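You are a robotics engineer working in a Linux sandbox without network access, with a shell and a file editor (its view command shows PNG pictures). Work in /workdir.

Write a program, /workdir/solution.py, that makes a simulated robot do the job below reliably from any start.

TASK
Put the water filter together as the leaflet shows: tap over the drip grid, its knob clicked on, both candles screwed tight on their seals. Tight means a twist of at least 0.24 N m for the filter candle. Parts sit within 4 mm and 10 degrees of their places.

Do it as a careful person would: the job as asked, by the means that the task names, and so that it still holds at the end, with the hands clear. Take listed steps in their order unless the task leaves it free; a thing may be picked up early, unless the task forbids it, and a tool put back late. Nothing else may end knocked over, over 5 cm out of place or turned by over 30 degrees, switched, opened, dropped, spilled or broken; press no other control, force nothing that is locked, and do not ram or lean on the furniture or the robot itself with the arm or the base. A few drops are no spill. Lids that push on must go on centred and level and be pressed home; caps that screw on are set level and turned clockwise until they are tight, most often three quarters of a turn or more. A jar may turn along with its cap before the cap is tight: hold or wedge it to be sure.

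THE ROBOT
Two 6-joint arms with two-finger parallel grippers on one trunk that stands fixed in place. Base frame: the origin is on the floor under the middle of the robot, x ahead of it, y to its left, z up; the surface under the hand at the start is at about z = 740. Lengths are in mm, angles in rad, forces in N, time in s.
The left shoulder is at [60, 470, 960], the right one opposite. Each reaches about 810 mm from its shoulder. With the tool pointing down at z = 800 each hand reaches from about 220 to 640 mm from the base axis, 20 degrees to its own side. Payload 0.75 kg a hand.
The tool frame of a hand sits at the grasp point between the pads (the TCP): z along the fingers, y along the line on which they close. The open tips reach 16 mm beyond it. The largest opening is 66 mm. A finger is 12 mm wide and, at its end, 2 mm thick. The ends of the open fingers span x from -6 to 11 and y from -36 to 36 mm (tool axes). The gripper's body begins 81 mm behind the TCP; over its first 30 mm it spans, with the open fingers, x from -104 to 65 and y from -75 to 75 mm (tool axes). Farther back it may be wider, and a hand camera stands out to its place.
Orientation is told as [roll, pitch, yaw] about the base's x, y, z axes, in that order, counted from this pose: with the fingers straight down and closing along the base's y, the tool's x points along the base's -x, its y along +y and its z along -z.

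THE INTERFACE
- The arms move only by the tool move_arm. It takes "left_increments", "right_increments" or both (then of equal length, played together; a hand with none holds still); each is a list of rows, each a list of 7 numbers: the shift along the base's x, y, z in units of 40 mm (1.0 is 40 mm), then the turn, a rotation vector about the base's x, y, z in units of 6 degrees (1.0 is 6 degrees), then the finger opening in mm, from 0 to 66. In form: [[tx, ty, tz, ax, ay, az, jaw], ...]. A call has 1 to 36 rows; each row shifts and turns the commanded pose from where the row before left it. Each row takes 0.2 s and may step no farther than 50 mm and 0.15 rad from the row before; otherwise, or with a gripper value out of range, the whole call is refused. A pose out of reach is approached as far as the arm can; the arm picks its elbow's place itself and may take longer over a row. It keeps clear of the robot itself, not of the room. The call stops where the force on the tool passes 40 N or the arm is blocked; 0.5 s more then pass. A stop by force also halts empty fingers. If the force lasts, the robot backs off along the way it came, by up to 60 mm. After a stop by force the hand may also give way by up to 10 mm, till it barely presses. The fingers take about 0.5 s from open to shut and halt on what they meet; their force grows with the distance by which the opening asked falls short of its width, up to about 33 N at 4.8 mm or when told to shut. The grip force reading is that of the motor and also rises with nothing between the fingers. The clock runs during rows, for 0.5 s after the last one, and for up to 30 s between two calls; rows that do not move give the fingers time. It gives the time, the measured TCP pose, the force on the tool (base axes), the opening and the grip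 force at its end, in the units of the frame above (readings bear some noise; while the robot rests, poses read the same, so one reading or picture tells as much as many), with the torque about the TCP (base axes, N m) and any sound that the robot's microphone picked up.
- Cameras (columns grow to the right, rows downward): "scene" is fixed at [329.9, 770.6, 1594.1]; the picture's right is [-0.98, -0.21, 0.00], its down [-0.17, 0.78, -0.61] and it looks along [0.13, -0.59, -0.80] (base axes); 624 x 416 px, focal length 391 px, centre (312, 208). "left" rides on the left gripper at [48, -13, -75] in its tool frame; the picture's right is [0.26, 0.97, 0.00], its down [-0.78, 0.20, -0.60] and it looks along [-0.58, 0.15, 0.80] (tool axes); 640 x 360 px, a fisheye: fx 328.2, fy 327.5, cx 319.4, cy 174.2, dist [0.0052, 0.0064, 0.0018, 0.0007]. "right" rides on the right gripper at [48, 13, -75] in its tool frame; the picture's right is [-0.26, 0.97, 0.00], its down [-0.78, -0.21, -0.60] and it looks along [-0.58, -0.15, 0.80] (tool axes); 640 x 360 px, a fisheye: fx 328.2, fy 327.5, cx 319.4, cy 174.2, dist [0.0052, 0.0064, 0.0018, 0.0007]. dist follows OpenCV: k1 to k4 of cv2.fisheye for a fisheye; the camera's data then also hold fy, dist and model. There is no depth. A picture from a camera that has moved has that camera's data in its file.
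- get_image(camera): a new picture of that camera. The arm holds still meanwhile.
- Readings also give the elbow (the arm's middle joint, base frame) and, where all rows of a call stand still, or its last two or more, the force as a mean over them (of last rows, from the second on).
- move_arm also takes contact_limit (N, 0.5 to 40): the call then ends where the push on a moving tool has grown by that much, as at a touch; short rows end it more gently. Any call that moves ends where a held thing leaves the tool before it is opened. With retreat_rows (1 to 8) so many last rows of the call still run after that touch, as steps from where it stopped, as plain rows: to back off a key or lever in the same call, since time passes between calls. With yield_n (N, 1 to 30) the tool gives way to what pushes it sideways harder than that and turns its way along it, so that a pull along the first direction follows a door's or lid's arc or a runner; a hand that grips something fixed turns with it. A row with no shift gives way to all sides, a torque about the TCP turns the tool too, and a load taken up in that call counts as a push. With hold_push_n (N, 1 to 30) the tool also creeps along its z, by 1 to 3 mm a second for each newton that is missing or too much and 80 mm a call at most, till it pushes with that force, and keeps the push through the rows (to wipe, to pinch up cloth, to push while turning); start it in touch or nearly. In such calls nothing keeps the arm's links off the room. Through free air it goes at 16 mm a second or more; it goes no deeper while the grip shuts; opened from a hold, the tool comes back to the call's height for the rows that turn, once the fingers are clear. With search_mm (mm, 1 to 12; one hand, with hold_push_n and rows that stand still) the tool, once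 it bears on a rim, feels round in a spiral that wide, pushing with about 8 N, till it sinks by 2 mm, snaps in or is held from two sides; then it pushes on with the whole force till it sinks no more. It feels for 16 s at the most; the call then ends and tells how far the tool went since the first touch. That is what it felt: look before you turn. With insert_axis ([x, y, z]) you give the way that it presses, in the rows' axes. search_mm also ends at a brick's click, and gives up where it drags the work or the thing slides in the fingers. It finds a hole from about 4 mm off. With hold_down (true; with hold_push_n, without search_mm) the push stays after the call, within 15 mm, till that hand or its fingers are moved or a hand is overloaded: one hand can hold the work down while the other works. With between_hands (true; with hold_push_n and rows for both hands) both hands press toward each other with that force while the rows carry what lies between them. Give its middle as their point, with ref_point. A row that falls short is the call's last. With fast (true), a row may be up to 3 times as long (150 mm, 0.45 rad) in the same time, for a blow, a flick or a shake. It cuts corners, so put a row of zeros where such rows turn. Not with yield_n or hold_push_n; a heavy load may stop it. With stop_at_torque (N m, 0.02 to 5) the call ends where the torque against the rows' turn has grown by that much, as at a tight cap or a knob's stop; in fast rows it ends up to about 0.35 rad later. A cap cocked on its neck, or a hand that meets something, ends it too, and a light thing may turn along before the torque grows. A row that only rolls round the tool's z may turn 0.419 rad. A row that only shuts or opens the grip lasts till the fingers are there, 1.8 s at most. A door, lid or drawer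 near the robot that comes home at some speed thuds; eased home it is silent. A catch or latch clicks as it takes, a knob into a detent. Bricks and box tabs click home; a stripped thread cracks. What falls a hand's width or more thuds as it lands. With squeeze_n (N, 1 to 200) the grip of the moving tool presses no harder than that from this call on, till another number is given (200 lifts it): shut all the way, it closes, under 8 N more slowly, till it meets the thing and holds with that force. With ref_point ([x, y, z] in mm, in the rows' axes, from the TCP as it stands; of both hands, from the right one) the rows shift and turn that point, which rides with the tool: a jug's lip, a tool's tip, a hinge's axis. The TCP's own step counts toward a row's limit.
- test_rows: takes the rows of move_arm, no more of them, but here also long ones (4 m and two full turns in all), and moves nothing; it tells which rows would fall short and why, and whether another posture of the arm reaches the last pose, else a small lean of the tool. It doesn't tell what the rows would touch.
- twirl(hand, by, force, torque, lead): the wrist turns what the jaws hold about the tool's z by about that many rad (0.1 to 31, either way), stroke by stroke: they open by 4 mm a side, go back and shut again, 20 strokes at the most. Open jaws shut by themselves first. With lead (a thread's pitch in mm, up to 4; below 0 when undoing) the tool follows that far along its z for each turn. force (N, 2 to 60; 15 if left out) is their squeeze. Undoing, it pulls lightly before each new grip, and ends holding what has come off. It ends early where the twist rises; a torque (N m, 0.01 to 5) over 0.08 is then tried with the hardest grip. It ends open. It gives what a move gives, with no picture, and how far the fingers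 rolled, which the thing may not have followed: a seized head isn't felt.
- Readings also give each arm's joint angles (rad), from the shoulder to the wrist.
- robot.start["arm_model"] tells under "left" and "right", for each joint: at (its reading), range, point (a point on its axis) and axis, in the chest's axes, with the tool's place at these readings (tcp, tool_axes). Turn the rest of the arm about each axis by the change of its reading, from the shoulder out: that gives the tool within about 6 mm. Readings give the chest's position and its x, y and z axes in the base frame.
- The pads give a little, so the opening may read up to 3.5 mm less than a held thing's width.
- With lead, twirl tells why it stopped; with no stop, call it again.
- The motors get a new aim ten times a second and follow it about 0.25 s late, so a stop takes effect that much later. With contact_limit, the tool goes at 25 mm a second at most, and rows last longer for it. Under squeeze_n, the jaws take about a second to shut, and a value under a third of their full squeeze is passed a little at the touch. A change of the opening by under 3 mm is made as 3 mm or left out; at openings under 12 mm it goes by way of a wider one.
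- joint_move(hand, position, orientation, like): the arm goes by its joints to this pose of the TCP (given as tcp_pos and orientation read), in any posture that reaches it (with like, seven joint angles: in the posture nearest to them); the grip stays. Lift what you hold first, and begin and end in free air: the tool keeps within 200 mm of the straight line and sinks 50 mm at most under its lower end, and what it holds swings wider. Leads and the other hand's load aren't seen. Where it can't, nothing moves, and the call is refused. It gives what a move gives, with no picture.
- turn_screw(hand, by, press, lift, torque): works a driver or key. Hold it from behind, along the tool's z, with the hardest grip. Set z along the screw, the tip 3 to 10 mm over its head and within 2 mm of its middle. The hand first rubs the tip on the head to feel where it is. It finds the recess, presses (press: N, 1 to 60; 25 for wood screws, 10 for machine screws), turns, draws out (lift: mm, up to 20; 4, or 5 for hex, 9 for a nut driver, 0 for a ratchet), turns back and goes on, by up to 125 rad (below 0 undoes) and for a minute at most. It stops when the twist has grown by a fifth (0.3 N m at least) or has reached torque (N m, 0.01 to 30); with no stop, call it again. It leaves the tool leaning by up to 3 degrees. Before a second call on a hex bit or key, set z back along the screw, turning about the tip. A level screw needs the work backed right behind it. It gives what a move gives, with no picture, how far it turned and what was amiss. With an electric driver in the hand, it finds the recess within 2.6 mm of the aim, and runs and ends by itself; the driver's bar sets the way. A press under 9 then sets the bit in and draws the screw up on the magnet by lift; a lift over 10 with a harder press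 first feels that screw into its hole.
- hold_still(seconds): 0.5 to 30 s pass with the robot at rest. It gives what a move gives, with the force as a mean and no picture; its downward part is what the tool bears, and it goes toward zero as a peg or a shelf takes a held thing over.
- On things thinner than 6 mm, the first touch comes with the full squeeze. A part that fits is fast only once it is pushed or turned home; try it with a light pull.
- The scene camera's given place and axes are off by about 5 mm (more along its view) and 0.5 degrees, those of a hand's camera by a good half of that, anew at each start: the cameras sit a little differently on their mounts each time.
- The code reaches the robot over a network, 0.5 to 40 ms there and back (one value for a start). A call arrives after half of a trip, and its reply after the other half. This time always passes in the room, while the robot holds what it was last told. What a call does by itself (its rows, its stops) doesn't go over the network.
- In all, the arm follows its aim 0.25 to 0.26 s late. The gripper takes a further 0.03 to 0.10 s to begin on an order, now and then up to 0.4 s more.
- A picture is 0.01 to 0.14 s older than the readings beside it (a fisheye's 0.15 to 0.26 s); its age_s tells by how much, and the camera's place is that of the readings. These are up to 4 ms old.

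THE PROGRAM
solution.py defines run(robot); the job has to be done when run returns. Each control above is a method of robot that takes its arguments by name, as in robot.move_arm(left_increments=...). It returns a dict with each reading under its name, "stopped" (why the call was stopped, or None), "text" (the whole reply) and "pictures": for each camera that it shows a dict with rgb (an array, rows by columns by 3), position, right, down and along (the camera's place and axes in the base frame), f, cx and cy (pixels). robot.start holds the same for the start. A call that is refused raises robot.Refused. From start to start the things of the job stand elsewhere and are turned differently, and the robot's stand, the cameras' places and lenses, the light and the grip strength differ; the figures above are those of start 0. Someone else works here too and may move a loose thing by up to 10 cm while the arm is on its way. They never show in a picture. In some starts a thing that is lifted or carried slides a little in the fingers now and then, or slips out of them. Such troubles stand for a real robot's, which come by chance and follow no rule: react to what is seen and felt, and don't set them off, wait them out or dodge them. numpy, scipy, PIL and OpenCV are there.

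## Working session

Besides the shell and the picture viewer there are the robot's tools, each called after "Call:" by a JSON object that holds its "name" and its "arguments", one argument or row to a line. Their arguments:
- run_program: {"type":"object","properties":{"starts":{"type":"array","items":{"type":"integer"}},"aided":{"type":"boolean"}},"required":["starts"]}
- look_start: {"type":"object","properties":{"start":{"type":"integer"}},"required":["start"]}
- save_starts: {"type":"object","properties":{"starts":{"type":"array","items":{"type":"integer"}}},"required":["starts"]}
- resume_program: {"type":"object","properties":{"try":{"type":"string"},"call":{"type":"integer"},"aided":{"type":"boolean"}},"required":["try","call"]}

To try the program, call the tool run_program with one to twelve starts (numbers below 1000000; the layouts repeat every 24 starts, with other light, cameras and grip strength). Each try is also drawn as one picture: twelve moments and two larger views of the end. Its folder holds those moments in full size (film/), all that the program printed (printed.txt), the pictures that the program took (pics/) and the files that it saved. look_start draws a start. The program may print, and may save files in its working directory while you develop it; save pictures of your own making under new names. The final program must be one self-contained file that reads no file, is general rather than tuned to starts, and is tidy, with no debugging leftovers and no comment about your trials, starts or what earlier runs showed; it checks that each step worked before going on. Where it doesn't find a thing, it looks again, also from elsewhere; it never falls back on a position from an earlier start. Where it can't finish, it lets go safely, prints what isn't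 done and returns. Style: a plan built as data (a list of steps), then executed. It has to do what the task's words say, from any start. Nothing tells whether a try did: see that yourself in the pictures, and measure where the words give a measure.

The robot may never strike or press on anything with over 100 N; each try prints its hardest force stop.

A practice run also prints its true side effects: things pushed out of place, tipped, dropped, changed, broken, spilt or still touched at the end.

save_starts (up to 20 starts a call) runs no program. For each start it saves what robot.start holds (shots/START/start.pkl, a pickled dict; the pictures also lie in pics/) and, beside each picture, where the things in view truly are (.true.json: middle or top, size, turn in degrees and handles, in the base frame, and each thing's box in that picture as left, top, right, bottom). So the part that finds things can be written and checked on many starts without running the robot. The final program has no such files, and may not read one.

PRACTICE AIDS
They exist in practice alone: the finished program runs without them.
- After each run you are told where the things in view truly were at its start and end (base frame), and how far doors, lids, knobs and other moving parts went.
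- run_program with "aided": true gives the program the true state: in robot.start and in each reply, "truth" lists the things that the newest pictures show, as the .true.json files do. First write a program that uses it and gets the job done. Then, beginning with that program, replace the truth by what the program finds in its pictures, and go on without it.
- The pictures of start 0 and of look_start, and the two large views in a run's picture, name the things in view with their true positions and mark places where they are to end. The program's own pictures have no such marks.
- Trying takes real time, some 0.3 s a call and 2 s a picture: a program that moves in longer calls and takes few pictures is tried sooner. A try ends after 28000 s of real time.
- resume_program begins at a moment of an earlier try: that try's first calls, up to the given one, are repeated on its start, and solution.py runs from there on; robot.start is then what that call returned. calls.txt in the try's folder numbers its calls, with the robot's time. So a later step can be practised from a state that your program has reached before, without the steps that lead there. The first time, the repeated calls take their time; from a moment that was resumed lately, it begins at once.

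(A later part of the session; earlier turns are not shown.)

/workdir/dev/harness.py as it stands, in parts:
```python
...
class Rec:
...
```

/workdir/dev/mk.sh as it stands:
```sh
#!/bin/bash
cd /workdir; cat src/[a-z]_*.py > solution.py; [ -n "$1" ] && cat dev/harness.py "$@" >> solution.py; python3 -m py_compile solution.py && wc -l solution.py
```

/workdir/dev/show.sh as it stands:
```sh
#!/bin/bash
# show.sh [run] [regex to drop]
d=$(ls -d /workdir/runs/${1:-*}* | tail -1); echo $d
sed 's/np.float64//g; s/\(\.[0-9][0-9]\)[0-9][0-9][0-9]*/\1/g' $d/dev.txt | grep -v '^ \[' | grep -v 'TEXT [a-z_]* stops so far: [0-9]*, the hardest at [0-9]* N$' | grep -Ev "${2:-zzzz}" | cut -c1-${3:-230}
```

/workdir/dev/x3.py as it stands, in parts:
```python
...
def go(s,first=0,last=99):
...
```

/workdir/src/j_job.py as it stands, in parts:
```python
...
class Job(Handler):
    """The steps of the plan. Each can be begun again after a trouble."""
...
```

Call:
{"name": "resume_program", "arguments": {
  "try": "025_start120",
  "call": 437,
  "aided": true
}}

```text
start 120: the program ran to its end; ended at 1104 s after 81 calls; force stops 0; side effects: none; picture: runs/029_start120/film.png
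truly, at the start (base frame, mm): filter stand middle [607.0, 82.0, 776.0], turned -98.0 degrees; drip grid middle [382.0, 85.0, 749.0], turned 97.0 degrees; tap tank middle [663.0, 362.0, 799.0], turned -92.0 degrees; stone cage middle [456.0, 304.0, 774.0], turned 100.0 degrees; middle dish middle [418.0, 458.0, 756.0], turned 85.0 degrees; carbon cartridge middle [586.0, 526.0, 765.0], turned 101.0 degrees; candle tank middle [664.0, -151.0, 788.0], turned -81.0 degrees; filter lid middle [425.0, -275.0, 762.0], turned 86.0 degrees; rubber seal middle [338.0, 12.0, 744.0], turned 75.0 degrees; rubber seal middle [358.0, -71.0, 744.0], turned 77.0 degrees; tap knob middle [365.0, 183.0, 749.0], turned 120.0 degrees; filter candle middle [487.0, -99.0, 776.0], turned 85.0 degrees; filter candle middle [583.0, -337.0, 776.0], turned 81.0 degrees
truly, at the end (base frame, mm): filter stand middle [344.0, -124.0, 776.0], turned -97.0 degrees; drip grid middle [250.0, -111.0, 755.0], turned 108.0 degrees; tap tank middle [351.0, -125.0, 861.0], turned -98.0 degrees; stone cage middle [377.0, -128.0, 848.0], turned 70.0 degrees; middle dish middle [375.0, -130.0, 928.0], turned -66.0 degrees; carbon cartridge middle [375.0, -129.0, 909.0], turned 106.0 degrees; candle tank middle [374.0, -130.0, 983.0], turned -98.0 degrees; filter lid middle [374.0, -130.0, 1045.0], turned 86.0 degrees; rubber seal middle [368.0, -171.0, 951.0], turned -50.0 degrees; rubber seal middle [380.0, -88.0, 951.0], turned 143.0 degrees; tap knob middle [249.0, -112.0, 859.0], turned 148.0 degrees; filter candle middle [368.0, -172.0, 992.0], turned 121.0 degrees; filter candle middle [380.0, -89.0, 992.0], turned 54.0 degrees
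```

```bash
cd /workdir && dev/show.sh 029 'roll 0.08' 250 | sed -n '1,/STEP 17/p'; cat > dev/r.py <<'EOF'
def run(robot):
    go(Job(Rec(robot)))
EOF
dev/mk.sh dev/x3.py dev/r.py
```

```text
/workdir/runs/029_start120
Sun Dec 27 19:46:25 2026 cpus 2
 692 #437 STEP 15 screw the second candle tight clock 
 694 #438   look108 s [-0.  0.  0.] [ 0. -0. -0.] candle tank:83/0.47 m0.3 e-5.0,1.5,0.6; dish:59/0.53 m0.3 e-4.8,1.4,-0.1; stand:25/0.51 m0.4 e-3.6,-0.7,0.6 y1.1; candle 1:22/0.45 m0.3 e-4.6,1.1,0.4; candle 2:15/0.37 m0.3 e-5.4,0.7,0.9; tap tank:12/
 697 #439   mv r 17 [ 365 -166 1063] err [0.  0.3 0.8] [ 3 -1 -2 -6  0  3] F [-1 -2 -3] w 61.1  
 700 #440   look109 right [ 0.7  0.2 -0.1] [ 0. -1. -0.] candle tank:179/0.59 m0.4 e-5.0,1.1,0.6; candle 2:131/0.64 m0.6 e-4.9,0.4,0.9; candle 1:70/0.64 m0.5 e-4.8,0.7,0.4; dish:40/0.69 m0.4 e-4.9,1.0,-0.1
 701 #441   mv r 2 [ 366 -168 1057] err [-0.2  0.7  0.5] [ 1  3 -6  1  5 -3] F [7 7 4] w 61.1  
 703 #442   mv r 5 [ 366 -168 1033] err [-0.2  0.  -1. ] [ 1  0  3 -1 -3 -2] F [4 3 1] w 61.1  
 707 #444   mv r 1 [ 365 -167 1032] err [ 0.1 -0.2 -0.2] [-1  0  1  0  0  0] F [-2 -2  8] w 48.7 push 
 716 #445   roll 5.60 q6 2.755 lag 5 T [0.26 0.37 0.05] [ 366.1 -168.9 1029.2] 48.7 
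 720 #447   roll -5.60 q6 -2.841 lag 1 T [ 0.13 -0.24 -0.01] [ 365.6 -169.4 1029. ] 55.6 
 723 #448   look110 right [0.2 0.2 0.1] [ 0. -1.  0.] candle 2:152/0.55 m1.1 e-5.2,0.4,1.2; candle tank:121/0.52 m1.1 e-5.0,1.0,0.6; candle 1:98/0.60 m1.2 e-5.4,0.6,0.4; dish:29/0.64 m0.9 e-4.9,0.1,-0.1
 724 #449   mv r 1 [ 366 -168 1031] err [ 0.2  0.4 -1.6] [ 1  5 -2 -2  1  3] F [8 8 3] w 55.6  
 730 #451   mv r 1 [ 366 -168 1029] err [ 0.1 -0.1 -0.3] [ 0  0  1  0 -1  0] F [ 5  3 16] w 48.5 push 
 739 #452   roll 5.60 q6 2.754 lag 9 T [ 0.42 -0.14  0.04] [ 366.1 -168.1 1026.2] 48.5 
 743 #454   roll -5.60 q6 -2.841 lag -0 T [ 0.18 -0.1  -0.01] [ 365.6 -168.  1026.2] 55.6 
 746 #455   look111 right [0.1 0.3 0. ] [ 1. -1.  1.] candle 2:154/0.55 m0.2 e-5.3,0.2,0.5; candle tank:116/0.49 m0.2 e-4.9,0.7,0.6; candle 1:100/0.58 m0.3 e-5.2,0.3,0.4; dish:28/0.51 m0.3 e-4.9,0.8,-0.1
 747 #456   mv r 1 [ 366 -169 1028] err [0.8 0.8 0.9] [ 0 -1 -2 -1 -4  0] F [4 5 3] w 55.6  
 755 #458   mv r 1 [ 366 -168 1029] err [ 0.1 -0.2 -0.2] [-1  0  1  0  0  0] F [ 8  7 20] w 48.9 push 
 762 #459   roll 2.75 q6 -0.103 lag 10 T [ 0.07 -0.39  0.03] [ 366.4 -167.9 1027.3] 48.9 
 767 #460   roll 1.65 q6 1.551 lag 5 T [-0.17 -0.01  0.04] [ 366.4 -168.3 1026.4] 48.9 
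 770 #461   roll 0.99 q6 2.532 lag 12 T [-0.06 -0.19  0.02] [ 366.3 -168.2 1025.9] 48.9 
 772 #462   roll 0.22 q6 2.746 lag 14 T [-0.14 -0.3   0.03] [ 366.2 -168.1 1025.8] 48.9 
 778 #464   roll -5.60 q6 -2.852 lag 1 T [ 0.27 -0.29 -0.02] [ 365.  -168.4 1024.9] 56.1 
 781 #465   look112 right [0.1 0.2 0. ] [ 1. -1.  0.] candle 2:153/0.55 m0.2 e-4.5,1.1,0.8; candle tank:117/0.51 m0.1 e-4.9,0.6,0.6; candle 1:99/0.57 m0.2 e-5.0,0.2,0.4; dish:29/0.54 m0.1 e-4.9,0.8,-0.1
 782 #466   mv r 1 [ 366 -169 1025] err [-1.1  0.1 -1. ] [ 0 -1  5  4 -2  2] F [7 6 3] w 56.1  
 783 #467   mv r 1 [ 366 -169 1025] err [-0.4  0.9 -0.2] [ 1 -1  2  3 -5  2] F [9 7 4] w 56.1  
 790 #469   mv r 1 [ 365 -168 1024] err [ 0.2 -0.1 -0.2] [-1  0  1  1 -1  0] F [-2 -3 10] w 49.1 push 
 792 #470   roll 0.51 q6 -2.347 lag 17 T [-0.29  0.24  0.07] [ 365.1 -167.8 1024. ] 49.1 
 795 #471   roll 0.30 q6 -2.039 lag 13 T [-0.04  0.03  0.07] [ 365.4 -167.6 1023.9] 49.1 
 797 #472   roll 0.18 q6 -1.852 lag 10 T [0.25 0.04 0.09] [ 365.4 -167.3 1023.9] 49.1 
 799 #473   roll 0.11 q6 -1.743 lag 9 T [-0.2   0.06  0.02] [ 365.5 -167.3 1023.8] 49.1 
 831 #488   roll 0.04 q6 -0.605 lag 32 T [ 0.35 -0.44  0.42] [ 366.  -167.5 1023. ] 49.1 
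 833 #489   roll 0.04 q6 -0.575 lag 42 T [-0.1   0.19  0.51] [ 366.  -167.5 1023. ] 49.1 
 838 #491   mv r 7 [ 366 -168 1073] err [-0.5 -0.3  0.6] [-2  0 -2  5  4 -5] F [0 1 1] w 56.1  
 840 #492   look113 right [-0.  -0.1  0.1] [-0.  0. -0.] candle tank:210/0.69 m0.8 e-5.2,1.4,0.6; candle 2:115/0.78 m1.4 e-5.7,1.1,1.3; candle 1:98/0.76 m2.7 e-5.4,1.6,0.4; dish:75/0.63 m0.2 e-4.8,0.8,-0.1; knob:20/0.44 m4.6 e-6.2,-0.7,0.3; tap tank:
 840 #492 === STATE 492 before step 16
 840 #492 STEP 16 turn the candle tank true clock 
 842 #493   look114 s [-0.1  0.  -0. ] [-0. -0. -0.] candle tank:83/0.50 m0.4 e-4.8,1.2,0.6; dish:64/0.61 m0.5 e-4.3,0.6,-0.1; stand:25/0.55 m0.8 e-3.3,-1.3,0.6 y-1.3; candle 1:22/0.46 m0.5 e-4.9,1.4,0.4; tap tank:17/0.36 m1.1 e-4.3,-2.3,0.3 y-0.2; c
 842 #493 === STATE 493 before step 17
 842 #493 STEP 17 put the lid on clock 
2318 solution.py
```

Call:
{"name": "run_program", "arguments": {
  "starts": [200,201,202,203,204,205,206,207,208,209,210,211],
  "aided": true
}}

```text
start 200: the program ran to its end; ended at 1111 s after 524 calls; force stops 0; side effects: none; picture: runs/030_start200/film.png
truly, at the start (base frame, mm): filter stand middle [567.0, 78.0, 776.0], turned -79.0 degrees; drip grid middle [365.0, 104.0, 749.0], turned 63.0 degrees; tap tank middle [664.0, 365.0, 799.0], turned -88.0 degrees; stone cage middle [457.0, 294.0, 774.0], turned 94.0 degrees; middle dish middle [434.0, 454.0, 756.0], turned 85.0 degrees; carbon cartridge middle [724.0, 524.0, 765.0], turned 81.0 degrees; candle tank middle [682.0, -160.0, 788.0], turned -89.0 degrees; filter lid middle [438.0, -295.0, 762.0], turned 94.0 degrees; rubber seal middle [345.0, 25.0, 744.0], turned 82.0 degrees; rubber seal middle [337.0, -75.0, 744.0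], turned 99.0 degrees; tap knob middle [363.0, 183.0, 749.0], turned 85.0 degrees; filter candle middle [466.0, -113.0, 776.0], turned 84.0 degrees; filter candle middle [603.0, -337.0, 776.0], turned 109.0 degrees
truly, at the end (base frame, mm): filter stand middle [343.0, -132.0, 776.0], turned -78.0 degrees; drip grid middle [251.0, -152.0, 755.0], turned 93.0 degrees; tap tank middle [350.0, -131.0, 861.0], turned -79.0 degrees; stone cage middle [375.0, -126.0, 848.0], turned 80.0 degrees; middle dish middle [375.0, -127.0, 928.0], turned -65.0 degrees; carbon cartridge middle [375.0, -128.0, 909.0], turned 51.0 degrees; candle tank middle [374.0, -128.0, 983.0], turned -77.0 degrees; filter lid middle [374.0, -129.0, 1045.0], turned 93.0 degrees; tap knob middle [250.0, -150.0, 859.0], turned 129.0 degrees; filter candle middle [365.0, -87.0, 992.0], turned 130.0 degrees
Trouble in 'draw the stand within reach of both hands': the seal 2 is not where it was

start 201: the program ran to its end; ended at 1239 s after 551 calls; force stops 0; side effects: none; picture: runs/030_start201/film.png
truly, at the start (base frame, mm): filter stand middle [591.0, 91.0, 776.0], turned -80.0 degrees; drip grid middle [389.0, 165.0, 749.0], turned 110.0 degrees; tap tank middle [665.0, 315.0, 799.0], turned -91.0 degrees; stone cage middle [469.0, 282.0, 774.0], turned 73.0 degrees; middle dish middle [416.0, 447.0, 756.0], turned 92.0 degrees; carbon cartridge middle [600.0, 522.0, 765.0], turned 93.0 degrees; candle tank middle [678.0, -144.0, 788.0], turned -98.0 degrees; filter lid middle [441.0, -245.0, 762.0], turned 78.0 degrees; rubber seal middle [336.0, 42.0, 744.0], turned 64.0 degrees; rubber seal middle [370.0, -42.0, 744.0], turned 88.0 degrees; tap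 knob middle [337.0, 245.0, 749.0], turned 100.0 degrees; filter candle middle [460.0, -87.0, 776.0], turned 102.0 degrees; filter candle middle [602.0, -328.0, 776.0], turned 72.0 degrees
truly, at the end (base frame, mm): filter stand middle [339.0, -139.0, 776.0], turned -77.0 degrees; drip grid middle [248.0, -160.0, 755.0], turned 110.0 degrees; tap tank middle [346.0, -137.0, 861.0], turned -81.0 degrees; stone cage middle [371.0, -133.0, 848.0], turned 41.0 degrees; middle dish middle [372.0, -134.0, 928.0], turned -59.0 degrees; carbon cartridge middle [372.0, -134.0, 909.0], turned 92.0 degrees; candle tank middle [371.0, -135.0, 983.0], turned -75.0 degrees; filter lid middle [372.0, -134.0, 1045.0], turned 78.0 degrees; tap knob middle [245.0, -152.0, 859.0], turned 159.0 degrees; filter candle middle [382.0, -175.0, 992.0], turned 142.0 degrees; filter candle middle [361.0, -94.0, 992.0], turned 81.0 degrees

start 202: the program ran to its end; ended at 1094 s after 513 calls; force stops 0; side effects: none; picture: runs/030_start202/film.png
truly, at the start (base frame, mm): filter stand middle [587.0, 89.0, 776.0], turned -99.0 degrees; drip grid middle [379.0, 74.0, 749.0], turned 79.0 degrees; tap tank middle [668.0, 317.0, 799.0], turned -89.0 degrees; stone cage middle [467.0, 289.0, 774.0], turned 77.0 degrees; middle dish middle [429.0, 507.0, 756.0], turned 102.0 degrees; carbon cartridge middle [615.0, 515.0, 765.0], turned 97.0 degrees; candle tank middle [661.0, -147.0, 788.0], turned -101.0 degrees; filter lid middle [406.0, -227.0, 762.0], turned 92.0 degrees; rubber seal middle [348.0, -7.0, 744.0], turned 100.0 degrees; rubber seal middle [410.0, -20.0, 744.0], turned 99.0 degrees; tap knob middle [385.0, 216.0, 749.0], turned 99.0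 degrees; filter candle middle [479.0, -90.0, 776.0], turned 93.0 degrees; filter candle middle [604.0, -310.0, 776.0], turned 57.0 degrees
truly, at the end (base frame, mm): filter stand middle [340.0, -122.0, 776.0], turned -95.0 degrees; drip grid middle [246.0, -112.0, 755.0], turned 95.0 degrees; tap tank middle [347.0, -123.0, 861.0], turned -96.0 degrees; stone cage middle [373.0, -126.0, 848.0], turned 32.0 degrees; middle dish middle [372.0, -127.0, 928.0], turned -50.0 degrees; carbon cartridge middle [372.0, -127.0, 909.0], turned 93.0 degrees; candle tank middle [372.0, -128.0, 983.0], turned -94.0 degrees; filter lid middle [371.0, -129.0, 1045.0], turned 91.0 degrees; tap knob middle [246.0, -111.0, 859.0], turned 134.0 degrees; filter candle middle [374.0, -86.0, 992.0], turned 65.0 degrees

start 203: the program ran to its end; ended at 1086 s after 511 calls; force stops 0; side effects: none; picture: runs/030_start203/film.png
truly, at the start (base frame, mm): filter stand middle [564.0, 60.0, 776.0], turned -87.0 degrees; drip grid middle [370.0, 124.0, 749.0], turned 112.0 degrees; tap tank middle [668.0, 315.0, 799.0], turned -92.0 degrees; stone cage middle [475.0, 273.0, 774.0], turned 71.0 degrees; middle dish middle [421.0, 480.0, 756.0], turned 106.0 degrees; carbon cartridge middle [700.0, 521.0, 765.0], turned 111.0 degrees; candle tank middle [679.0, -154.0, 788.0], turned -94.0 degrees; filter lid middle [422.0, -261.0, 762.0], turned 91.0 degrees; rubber seal middle [352.0, 8.0, 744.0], turned 69.0 degrees; rubber seal middle [375.0, -100.0, 744.0], turned 62.0 degrees; tap knob middle [384.0, 239.0, 749.0], turned 109.0 degrees; filter candle middle [450.0, -107.0, 776.0], turned 77.0 degrees; filter candle middle [574.0, -324.0, 776.0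], turned 85.0 degrees
truly, at the end (base frame, mm): filter stand middle [344.0, -125.0, 776.0], turned -89.0 degrees; drip grid middle [249.0, -128.0, 755.0], turned 140.0 degrees; tap tank middle [352.0, -126.0, 861.0], turned -87.0 degrees; stone cage middle [377.0, -126.0, 848.0], turned 73.0 degrees; middle dish middle [377.0, -127.0, 928.0], turned -43.0 degrees; carbon cartridge middle [377.0, -127.0, 909.0], turned 81.0 degrees; candle tank middle [376.0, -128.0, 983.0], turned -85.0 degrees; filter lid middle [376.0, -128.0, 1045.0], turned 90.0 degrees; tap knob middle [250.0, -131.0, 859.0], turned 142.0 degrees; filter candle middle [373.0, -86.0, 992.0], turned 94.0 degrees
Trouble in 'draw the stand within reach of both hands': the candle 2 is not where it was

start 204: the program ran to its end; ended at 1143 s after 531 calls; force stops 0; side effects: none; picture: runs/030_start204/film.png
truly, at the start (base frame, mm): filter stand middle [599.0, 105.0, 776.0], turned -76.0 degrees; drip grid middle [383.0, 177.0, 749.0], turned 90.0 degrees; tap tank middle [656.0, 337.0, 799.0], turned -93.0 degrees; stone cage middle [483.0, 319.0, 774.0], turned 71.0 degrees; middle dish middle [414.0, 503.0, 756.0], turned 90.0 degrees; carbon cartridge middle [623.0, 483.0, 765.0], turned 93.0 degrees; candle tank middle [664.0, -149.0, 788.0], turned -82.0 degrees; filter lid middle [443.0, -279.0, 762.0], turned 91.0 degrees; rubber seal middle [389.0, 75.0, 744.0], turned 76.0 degrees; rubber seal middle [367.0, -49.0, 744.0], turned 53.0 degrees; tap knob middle [399.0, 267.0, 749.0], turned 69.0 degrees; filter candle middle [471.0, -92.0, 776.0], turned 90.0 degrees; filter candle middle [581.0, -299.0, 776.0], turned 83.0 degrees
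truly, at the end (base frame, mm): filter stand middle [345.0, -140.0, 776.0], turned -79.0 degrees; drip grid middle [252.0, -159.0, 755.0], turned 87.0 degrees; tap tank middle [352.0, -139.0, 861.0], turned -79.0 degrees; stone cage middle [378.0, -135.0, 848.0], turned 41.0 degrees; middle dish middle [377.0, -135.0, 928.0], turned -106.0 degrees; carbon cartridge middle [377.0, -136.0, 909.0], turned 92.0 degrees; candle tank middle [377.0, -136.0, 983.0], turned -81.0 degrees; filter lid middle [377.0, -137.0, 1045.0], turned 90.0 degrees; rubber seal middle [383.0, -177.0, 951.0], turned 48.0 degrees; tap knob middle [252.0, -157.0, 859.0], turned 113.0 degrees; filter candle middle [383.0, -178.0, 992.0], turned 126.0 degrees; filter candle middle [370.0, -95.0, 992.0], turned 89.0 degrees

start 205: the program ran to its end; ended at 1157 s after 524 calls; force stops 0; side effects: none; picture: runs/030_start205/film.png
truly, at the start (base frame, mm): filter stand middle [617.0, 102.0, 776.0], turned -99.0 degrees; drip grid middle [353.0, 116.0, 749.0], turned 92.0 degrees; tap tank middle [656.0, 336.0, 799.0], turned -91.0 degrees; stone cage middle [486.0, 289.0, 774.0], turned 115.0 degrees; middle dish middle [401.0, 457.0, 756.0], turned 89.0 degrees; carbon cartridge middle [559.0, 527.0, 765.0], turned 101.0 degrees; candle tank middle [679.0, -158.0, 788.0], turned -94.0 degrees; filter lid middle [445.0, -287.0, 762.0], turned 98.0 degrees; rubber seal middle [368.0, 29.0, 744.0], turned 76.0 degrees; rubber seal middle [395.0, -49.0, 744.0], turned 119.0 degrees; tap knob middle [357.0, 221.0, 749.0], turned 59.0 degrees; filter candle middle [480.0, -92.0, 776.0], turned 107.0 degrees; filter candle middle [599.0, -314.0, 776.0], turned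 75.0 degrees
truly, at the end (base frame, mm): filter stand middle [345.0, -122.0, 776.0], turned -94.0 degrees; drip grid middle [250.0, -115.0, 755.0], turned 89.0 degrees; tap tank middle [351.0, -123.0, 861.0], turned -91.0 degrees; stone cage middle [377.0, -123.0, 848.0], turned 100.0 degrees; middle dish middle [376.0, -122.0, 928.0], turned -61.0 degrees; carbon cartridge middle [376.0, -122.0, 909.0], turned 100.0 degrees; candle tank middle [375.0, -123.0, 983.0], turned -94.0 degrees; filter lid middle [375.0, -123.0, 1045.0], turned 98.0 degrees; tap knob middle [249.0, -121.0, 859.0], turned 104.0 degrees; filter candle middle [372.0, -165.0, 992.0], turned 128.0 degrees; filter candle middle [378.0, -81.0, 992.0], turned 80.0 degrees

start 206: the program ran to its end; ended at 1963 s after 765 calls; force stops 0; side effects: wf candle1 broken; picture: runs/030_start206/film.png
truly, at the start (base frame, mm): filter stand middle [561.0, 289.0, 776.0], turned -87.0 degrees; drip grid middle [349.0, 234.0, 749.0], turned 91.0 degrees; tap tank middle [599.0, 495.0, 799.0], turned -90.0 degrees; stone cage middle [397.0, 438.0, 774.0], turned 88.0 degrees; middle dish middle [373.0, 602.0, 756.0], turned 79.0 degrees; carbon cartridge middle [556.0, 672.0, 765.0], turned 108.0 degrees; candle tank middle [616.0, 67.0, 788.0], turned -96.0 degrees; filter lid middle [366.0, -146.0, 762.0], turned 100.0 degrees; rubber seal middle [340.0, 143.0, 744.0], turned 81.0 degrees; rubber seal middle [358.0, 5.0, 744.0], turned 105.0 degrees; tap knob middle [392.0, 315.0, 749.0], turned 115.0 degrees; filter candle middle [466.0, 105.0, 776.0], turned 96.0 degrees; filter candle middle [671.0, -157.0, 776.0], turned 62.0 degrees
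truly, at the end (base frame, mm): filter stand middle [337.0, -135.0, 776.0], turned -87.0 degrees; drip grid middle [243.0, -139.0, 755.0], turned 114.0 degrees; tap tank middle [345.0, -136.0, 861.0], turned -87.0 degrees; stone cage middle [341.0, -342.0, 774.0], turned 59.0 degrees; middle dish middle [373.0, 602.0, 756.0], turned 79.0 degrees; carbon cartridge middle [556.0, 672.0, 765.0], turned 108.0 degrees; candle tank middle [570.0, -249.0, 788.0], turned -96.0 degrees; filter lid middle [466.0, 798.0, 762.0], turned 157.0 degrees; rubber seal middle [510.0, -368.0, 744.0], turned 96.0 degrees; rubber seal middle [269.0, 101.0, 744.0], turned 105.0 degrees; tap knob middle [392.0, 315.0, 749.0], turned 115.0 degrees; filter candle middle [441.0, -360.0, 776.0], turned 84.0 degrees; filter candle middle [-13429.0, -1820.0, -59992.0], turned 128.0 degrees; washed cover middle [360.0, -845.0, 764.0], turned 90.0 degrees
Trouble in 'draw the stand within reach of both hands': the lid is not where it was
Trouble in 'turn the tap true over the grid': the candle 2 cannot be found
Trouble in 'turn the tap true over the grid': the candle 2 cannot be found
Trouble in 'turn the tap true over the grid': the candle 2 cannot be found
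Trouble in 'turn the tap true over the grid': the candle 2 cannot be found
Trouble in 'turn the tap true over the grid': the candle 2 cannot be found
Not done from turn the tap true over the grid

start 207: the program ran to its end; ended at 1230 s after 575 calls; force stops 0; side effects: none; picture: runs/030_start207/film.png
truly, at the start (base frame, mm): filter stand middle [595.0, 117.0, 776.0], turned -99.0 degrees; drip grid middle [377.0, 169.0, 749.0], turned 119.0 degrees; tap tank middle [653.0, 343.0, 799.0], turned -88.0 degrees; stone cage middle [485.0, 298.0, 774.0], turned 87.0 degrees; middle dish middle [427.0, 469.0, 756.0], turned 94.0 degrees; carbon cartridge middle [635.0, 490.0, 765.0], turned 72.0 degrees; candle tank middle [643.0, -159.0, 788.0], turned -87.0 degrees; filter lid middle [404.0, -241.0, 762.0], turned 93.0 degrees; rubber seal middle [344.0, 60.0, 744.0], turned 51.0 degrees; rubber seal middle [376.0, -85.0, 744.0], turned 57.0 degrees; tap knob middle [418.0, 243.0, 749.0], turned 100.0 degrees; filter candle middle [482.0, -64.0, 776.0], turned 57.0 degrees; filter candle middle [637.0, -326.0, 776.0], turned 59.0 degrees
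truly, at the end (base frame, mm): filter stand middle [346.0, -125.0, 776.0], turned -103.0 degrees; drip grid middle [254.0, -103.0, 755.0], turned 126.0 degrees; tap tank middle [354.0, -125.0, 861.0], turned -105.0 degrees; stone cage middle [379.0, -131.0, 848.0], turned 72.0 degrees; middle dish middle [379.0, -131.0, 928.0], turned -68.0 degrees; carbon cartridge middle [379.0, -130.0, 909.0], turned 73.0 degrees; candle tank middle [377.0, -130.0, 983.0], turned -98.0 degrees; filter lid middle [378.0, -130.0, 1045.0], turned 93.0 degrees; tap knob middle [255.0, -99.0, 859.0], turned 108.0 degrees; filter candle middle [384.0, -89.0, 992.0], turned 37.0 degrees; filter candle middle [371.0, -172.0, 992.0], turned 75.0 degrees
Trouble in 'set the tap tank on the stand, its tap over the grid': the left hand was stopped in row 7 (left hand): the held thing left the tool; the commanded pose is now the measured one

start 208: the program ran to its end; ended at 1052 s after 490 calls; force stops 0; side effects: none; picture: runs/030_start208/film.png
truly, at the start (base frame, mm): filter stand middle [631.0, 123.0, 776.0], turned -86.0 degrees; drip grid middle [362.0, 188.0, 749.0], turned 74.0 degrees; tap tank middle [660.0, 361.0, 799.0], turned -92.0 degrees; stone cage middle [485.0, 290.0, 774.0], turned 64.0 degrees; middle dish middle [407.0, 453.0, 756.0], turned 88.0 degrees; carbon cartridge middle [638.0, 544.0, 765.0], turned 73.0 degrees; candle tank middle [661.0, -145.0, 788.0], turned -91.0 degrees; filter lid middle [433.0, -254.0, 762.0], turned 94.0 degrees; rubber seal middle [353.0, 43.0, 744.0], turned 69.0 degrees; rubber seal middle [426.0, -30.0, 744.0], turned 55.0 degrees; tap knob middle [408.0, 270.0, 749.0], turned 60.0 degrees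; filter candle middle [506.0, -104.0, 776.0], turned 86.0 degrees; filter candle middle [590.0, -303.0, 776.0], turned 98.0 degrees
truly, at the end (base frame, mm): filter stand middle [339.0, -134.0, 776.0], turned -85.0 degrees; drip grid middle [246.0, -141.0, 755.0], turned 74.0 degrees; tap tank middle [347.0, -135.0, 861.0], turned -84.0 degrees; stone cage middle [372.0, -133.0, 848.0], turned 66.0 degrees; middle dish middle [372.0, -134.0, 928.0], turned -62.0 degrees; carbon cartridge middle [372.0, -134.0, 909.0], turned 74.0 degrees; candle tank middle [372.0, -135.0, 983.0], turned -81.0 degrees; filter lid middle [372.0, -135.0, 1045.0], turned 93.0 degrees; rubber seal middle [378.0, -177.0, 951.0], turned -172.0 degrees; tap knob middle [245.0, -146.0, 859.0], turned 108.0 degrees; filter candle middle [365.0, -93.0, 992.0], turned 104.0 degrees

start 209: the program ran to its end; ended at 1142 s after 533 calls; force stops 0; side effects: none; picture: runs/030_start209/film.png
truly, at the start (base frame, mm): filter stand middle [574.0, 63.0, 776.0], turned -94.0 degrees; drip grid middle [365.0, 110.0, 749.0], turned 56.0 degrees; tap tank middle [667.0, 312.0, 799.0], turned -87.0 degrees; stone cage middle [475.0, 289.0, 774.0], turned 68.0 degrees; middle dish middle [404.0, 440.0, 756.0], turned 89.0 degrees; carbon cartridge middle [731.0, 468.0, 765.0], turned 120.0 degrees; candle tank middle [681.0, -167.0, 788.0], turned -90.0 degrees; filter lid middle [421.0, -263.0, 762.0], turned 88.0 degrees; rubber seal middle [332.0, -2.0, 744.0], turned 89.0 degrees; rubber seal middle [367.0, -131.0, 744.0], turned 116.0 degrees; tap knob middle [394.0, 188.0, 749.0], turned 116.0 degrees; filter candle middle [450.0, -120.0, 776.0],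 turned 110.0 degrees; filter candle middle [605.0, -313.0, 776.0], turned 94.0 degrees
truly, at the end (base frame, mm): filter stand middle [347.0, -127.0, 776.0], turned -95.0 degrees; drip grid middle [253.0, -119.0, 755.0], turned 65.0 degrees; tap tank middle [354.0, -128.0, 861.0], turned -96.0 degrees; stone cage middle [379.0, -131.0, 848.0], turned 54.0 degrees; middle dish middle [379.0, -131.0, 928.0], turned -61.0 degrees; carbon cartridge middle [379.0, -131.0, 909.0], turned 90.0 degrees; candle tank middle [378.0, -131.0, 983.0], turned -91.0 degrees; filter lid middle [378.0, -131.0, 1045.0], turned 88.0 degrees; tap knob middle [253.0, -117.0, 859.0], turned 146.0 degrees; filter candle middle [379.0, -89.0, 992.0], turned 128.0 degrees
Trouble in 'set a candle on the first stud': the candle 1 is not where it was

start 210: the program ran to its end; ended at 1194 s after 535 calls; force stops 0; side effects: none; picture: runs/030_start210/film.png
truly, at the start (base frame, mm): filter stand middle [584.0, 140.0, 776.0], turned -102.0 degrees; drip grid middle [378.0, 248.0, 749.0], turned 72.0 degrees; tap tank middle [606.0, 393.0, 799.0], turned -92.0 degrees; stone cage middle [391.0, 344.0, 774.0], turned 71.0 degrees; middle dish middle [374.0, 492.0, 756.0], turned 91.0 degrees; carbon cartridge middle [603.0, 570.0, 765.0], turned 107.0 degrees; candle tank middle [641.0, -106.0, 788.0], turned -92.0 degrees; filter lid middle [389.0, -201.0, 762.0], turned 92.0 degrees; rubber seal middle [305.0, 125.0, 744.0], turned 65.0 degrees; rubber seal middle [281.0, -15.0, 744.0], turned 77.0 degrees; tap knob middle [307.0, 278.0, 749.0], turned 109.0 degrees; filter candle middle [395.0, -47.0, 776.0], turned 86.0 degrees; filter candle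 middle [533.0, -270.0, 776.0], turned 83.0 degrees
truly, at the end (base frame, mm): filter stand middle [343.0, -126.0, 776.0], turned -101.0 degrees; drip grid middle [250.0, -108.0, 755.0], turned 71.0 degrees; tap tank middle [350.0, -128.0, 861.0], turned -101.0 degrees; stone cage middle [376.0, -134.0, 848.0], turned 55.0 degrees; middle dish middle [374.0, -134.0, 928.0], turned -116.0 degrees; carbon cartridge middle [374.0, -133.0, 909.0], turned 109.0 degrees; candle tank middle [373.0, -133.0, 983.0], turned -102.0 degrees; filter lid middle [373.0, -134.0, 1045.0], turned 92.0 degrees; tap knob middle [250.0, -109.0, 859.0], turned 170.0 degrees; filter candle middle [381.0, -92.0, 992.0], turned 74.0 degrees

start 211: the program ran to its end; ended at 1030 s after 483 calls; force stops 0; side effects: none; picture: runs/030_start211/film.png
truly, at the start (base frame, mm): filter stand middle [577.0, 70.0, 776.0], turned -88.0 degrees; drip grid middle [357.0, 178.0, 749.0], turned 86.0 degrees; tap tank middle [649.0, 345.0, 799.0], turned -90.0 degrees; stone cage middle [451.0, 294.0, 774.0], turned 66.0 degrees; middle dish middle [430.0, 462.0, 756.0], turned 84.0 degrees; carbon cartridge middle [712.0, 491.0, 765.0], turned 123.0 degrees; candle tank middle [667.0, -153.0, 788.0], turned -91.0 degrees; filter lid middle [424.0, -300.0, 762.0], turned 78.0 degrees; rubber seal middle [387.0, -20.0, 744.0], turned 100.0 degrees; rubber seal middle [419.0, -143.0, 744.0], turned 95.0 degrees; tap knob middle [367.0, 284.0, 749.0], turned 108.0 degrees; filter candle middle [515.0, -119.0, 776.0], turned 82.0 degrees; filter candle middle [613.0, -345.0, 776.0], turned 56.0 degrees
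truly, at the end (base frame, mm): filter stand middle [350.0, -127.0, 776.0], turned -87.0 degrees; drip grid middle [255.0, -132.0, 755.0], turned 84.0 degrees; tap tank middle [357.0, -129.0, 861.0], turned -82.0 degrees; stone cage middle [382.0, -126.0, 848.0], turned 70.0 degrees; middle dish middle [382.0, -127.0, 928.0], turned -66.0 degrees; carbon cartridge middle [382.0, -128.0, 909.0], turned 94.0 degrees; candle tank middle [381.0, -128.0, 983.0], turned -86.0 degrees; filter lid middle [381.0, -129.0, 1045.0], turned 78.0 degrees; rubber seal middle [385.0, -170.0, 951.0], turned 154.0 degrees; tap knob middle [256.0, -143.0, 859.0], turned 171.0 degrees; filter candle middle [378.0, -86.0, 992.0], turned 90.0 degrees; filter candle middle [384.0, -170.0, 992.0], turned 78.0 degrees
```

```bash
cd /workdir; dev/show.sh 030_start206 zzzz 240 | grep -n "STEP\|PICK\|SET_DOWN\|DRAG\|PRINT\|SEEK\|SEARCH\|heard\|stopped\|table" | head -80
```

```text
4:   0 #0 STEP 0 find the parts clock 
6:   8 #3 SEARCH 0 2 2s ['stand', 'dish', 'lid'] stand 0.57 [593. 282.] -3.10; dish 0.59 [369. 596.] -0.00; lid 0.59 [ 364. -160.] 0.00
22: 224 #18 SEARCH 0 7 173s  stand 0.57 [598. 289.] -3.10; tap tank 0.53 [628. 494.] -3.14; dish 0.60 [374. 601.] -0.00; candle tank 0.57 [620.  65.] 1.47; lid 0.76 [ 364. -145.] 0.00; grid 0.73 [352. 232.] 0.00; knob 0.64 [394. 314.] -0.00; c
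24: 224 #18 table Table(front=238.0, right=-403.0, left=908.0)
25: 224 #18 STEP 1 lay the drip grid in the tray clock 
29: 243 #21 PICK grid Grasp(hand='left', bearing=4.18, side=1, lean=0)
56: 287 #40 STEP 2 draw the stand within reach of both hands clock 
58: 299 #41 PICK candle tank Grasp(hand='left', bearing=3.40, side=1, lean=0.52)
67: 317 #50 SET_DOWN candle tank [541 -25 740]
73: 338 #57 PICK candle tank Grasp(hand='right', bearing=2.87, side=-1, lean=0.26)
81: 352 #65 SET_DOWN candle tank [ 571 -250  740]
87: 379 #72 PICK cage Grasp(hand='left', bearing=4.45, side=1, lean=0)
95: 393 #80 SET_DOWN cage [283   2 740]
101: 417 #87 PICK cage Grasp(hand='right', bearing=5.49, side=1, lean=0)
110: 434 #96 SET_DOWN cage [ 343 -343  740]
116: 460 #103 PICK candle 1 Grasp(hand='left', bearing=3.66, side=1, lean=0)
123: 478 #110 SET_DOWN candle 1 [282   1 740]
129: 505 #117 PICK candle 1 Grasp(hand='right', bearing=5.49, side=1, lean=0)
137: 522 #125 SET_DOWN candle 1 [ 447 -359  740]
142: 546 #131 PICK candle 2 Grasp(hand='right', bearing=5.49, side=1, lean=0.52)
150: 566 #139 SET_DOWN candle 2 [ 282 -284  740]
157: 611 #147 PICK seal 1 Grasp(hand='left', bearing=3.66, side=1, lean=0)
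165: 626 #155 SET_DOWN seal 1 [274  98 740]
170: 646 #160 PICK seal 2 Grasp(hand='left', bearing=3.66, side=1, lean=0)
177: 664 #167 SET_DOWN seal 2 [274  -7 740]
183: 692 #174 PICK seal 2 Grasp(hand='right', bearing=6.02, side=1, lean=0.13)
190: 707 #181 SET_DOWN seal 2 [ 514 -367  740]
196: 736 #189 PICK lid Grasp(hand='left', bearing=3.66, side=1, lean=0.52)
200: 745 #192 PRINT Trouble in 'draw the stand within reach of both hands': the lid is not where it was
205: 757 #200 SEEK ['candle 2', 'lid']
212: 769 #203 SEARCH 0 2 3s ['candle', 'lid'] lid 0.65 [ 366. -215.] -0.00
216: 780 #206 SEARCH 0 4 2s ['candle'] 
221: 800 #211 SEARCH 0 6 4s ['candle'] 
225: 814 #214 SEARCH 0 7 3s ['candle'] 
229: 829 #217 SEARCH 0 7 5s ['candle'] 
234: 848 #222 SEARCH 0 7 3s ['candle'] 
238: 863 #225 SEARCH 0 7 4s ['candle'] 
242: 878 #228 SEARCH 0 7 4s ['candle'] 
247: 899 #233 SEARCH 0 7 4s ['candle'] 
251: 914 #236 SEARCH 0 7 6s ['candle'] 
255: 926 #239 SEARCH 0 7 2s ['candle'] 
260: 942 #244 SEARCH 0 7 3s ['candle'] 
264: 956 #247 SEARCH 0 7 4s ['candle'] 
268: 971 #250 SEARCH 0 7 4s ['candle'] candle 0.48 [ 287. -276.] -0.00
269: 979 #250 PICK lid Grasp(hand='right', bearing=5.49, side=1, lean=0)
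275: 991 #257    TEXT move_arm heard: crash
278: 994 #258 SET_DOWN lid [362  -9 740]
284:1014 #265 PICK lid Grasp(hand='left', bearing=3.92, side=1, lean=0)
294:1030 #275 SET_DOWN lid [467 801 740]
299:1055 #281 DRAG Grasp(hand='left', bearing=-2.05, side=1, lean=0.39) [441.78  -5.15 770.11]
308:1098 #293 DRAG Grasp(hand='right', bearing=-2.06, side=1, lean=0) [ 375.   -132.04  770.  ]
322:1139 #307 STEP 3 set the tap tank on the stand, its tap over the grid clock 
324:1142 #308 SEEK ['candle 2']
331:1156 #313 SEARCH 0 2 1s ['candle'] 
336:1174 #318 SEARCH 0 4 2s ['candle'] 
340:1186 #321 SEARCH 0 6 2s ['candle'] 
344:1197 #324 SEARCH 0 7 2s ['candle'] 
349:1212 #329 SEARCH 0 7 2s ['candle'] 
353:1223 #332 SEARCH 0 7 2s ['candle'] candle 0.49 [ 337. -292.] 0.00
356:1227 #334 PICK tap tank Grasp(hand='left', bearing=3.14, side=1, lean=0.52)
381:1274 #352 STEP 4 turn the tap true over the grid clock 
383:1278 #353 SEEK ['candle 2']
390:1293 #358 SEARCH 0 2 1s ['candle'] 
395:1306 #363 SEARCH 0 4 1s ['candle'] 
399:1316 #366 SEARCH 0 6 3s ['candle'] 
403:1326 #369 SEARCH 0 7 2s ['candle'] 
408:1339 #374 SEARCH 0 7 2s ['candle'] 
412:1348 #377 SEARCH 0 7 2s ['candle'] 
416:1359 #380 SEARCH 0 7 2s ['candle'] 
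421:1372 #385 SEARCH 0 7 2s ['candle'] 
425:1384 #388 SEARCH 0 7 2s ['candle'] 
429:1394 #391 SEARCH 0 7 2s ['candle'] 
434:1408 #396 SEARCH 0 7 2s ['candle'] 
438:1417 #399 SEARCH 0 7 2s ['candle'] 
442:1427 #402 SEARCH 0 7 2s ['candle'] 
447:1441 #407 SEARCH 0 7 2s ['candle'] 
451:1450 #410 SEARCH 0 7 1s ['candle'] 
455:1460 #413 SEARCH 0 7 2s ['candle'] 
460:1473 #418 SEARCH 0 7 2s ['candle'] 
464:1484 #421 SEARCH 0 7 1s ['candle'] 
```

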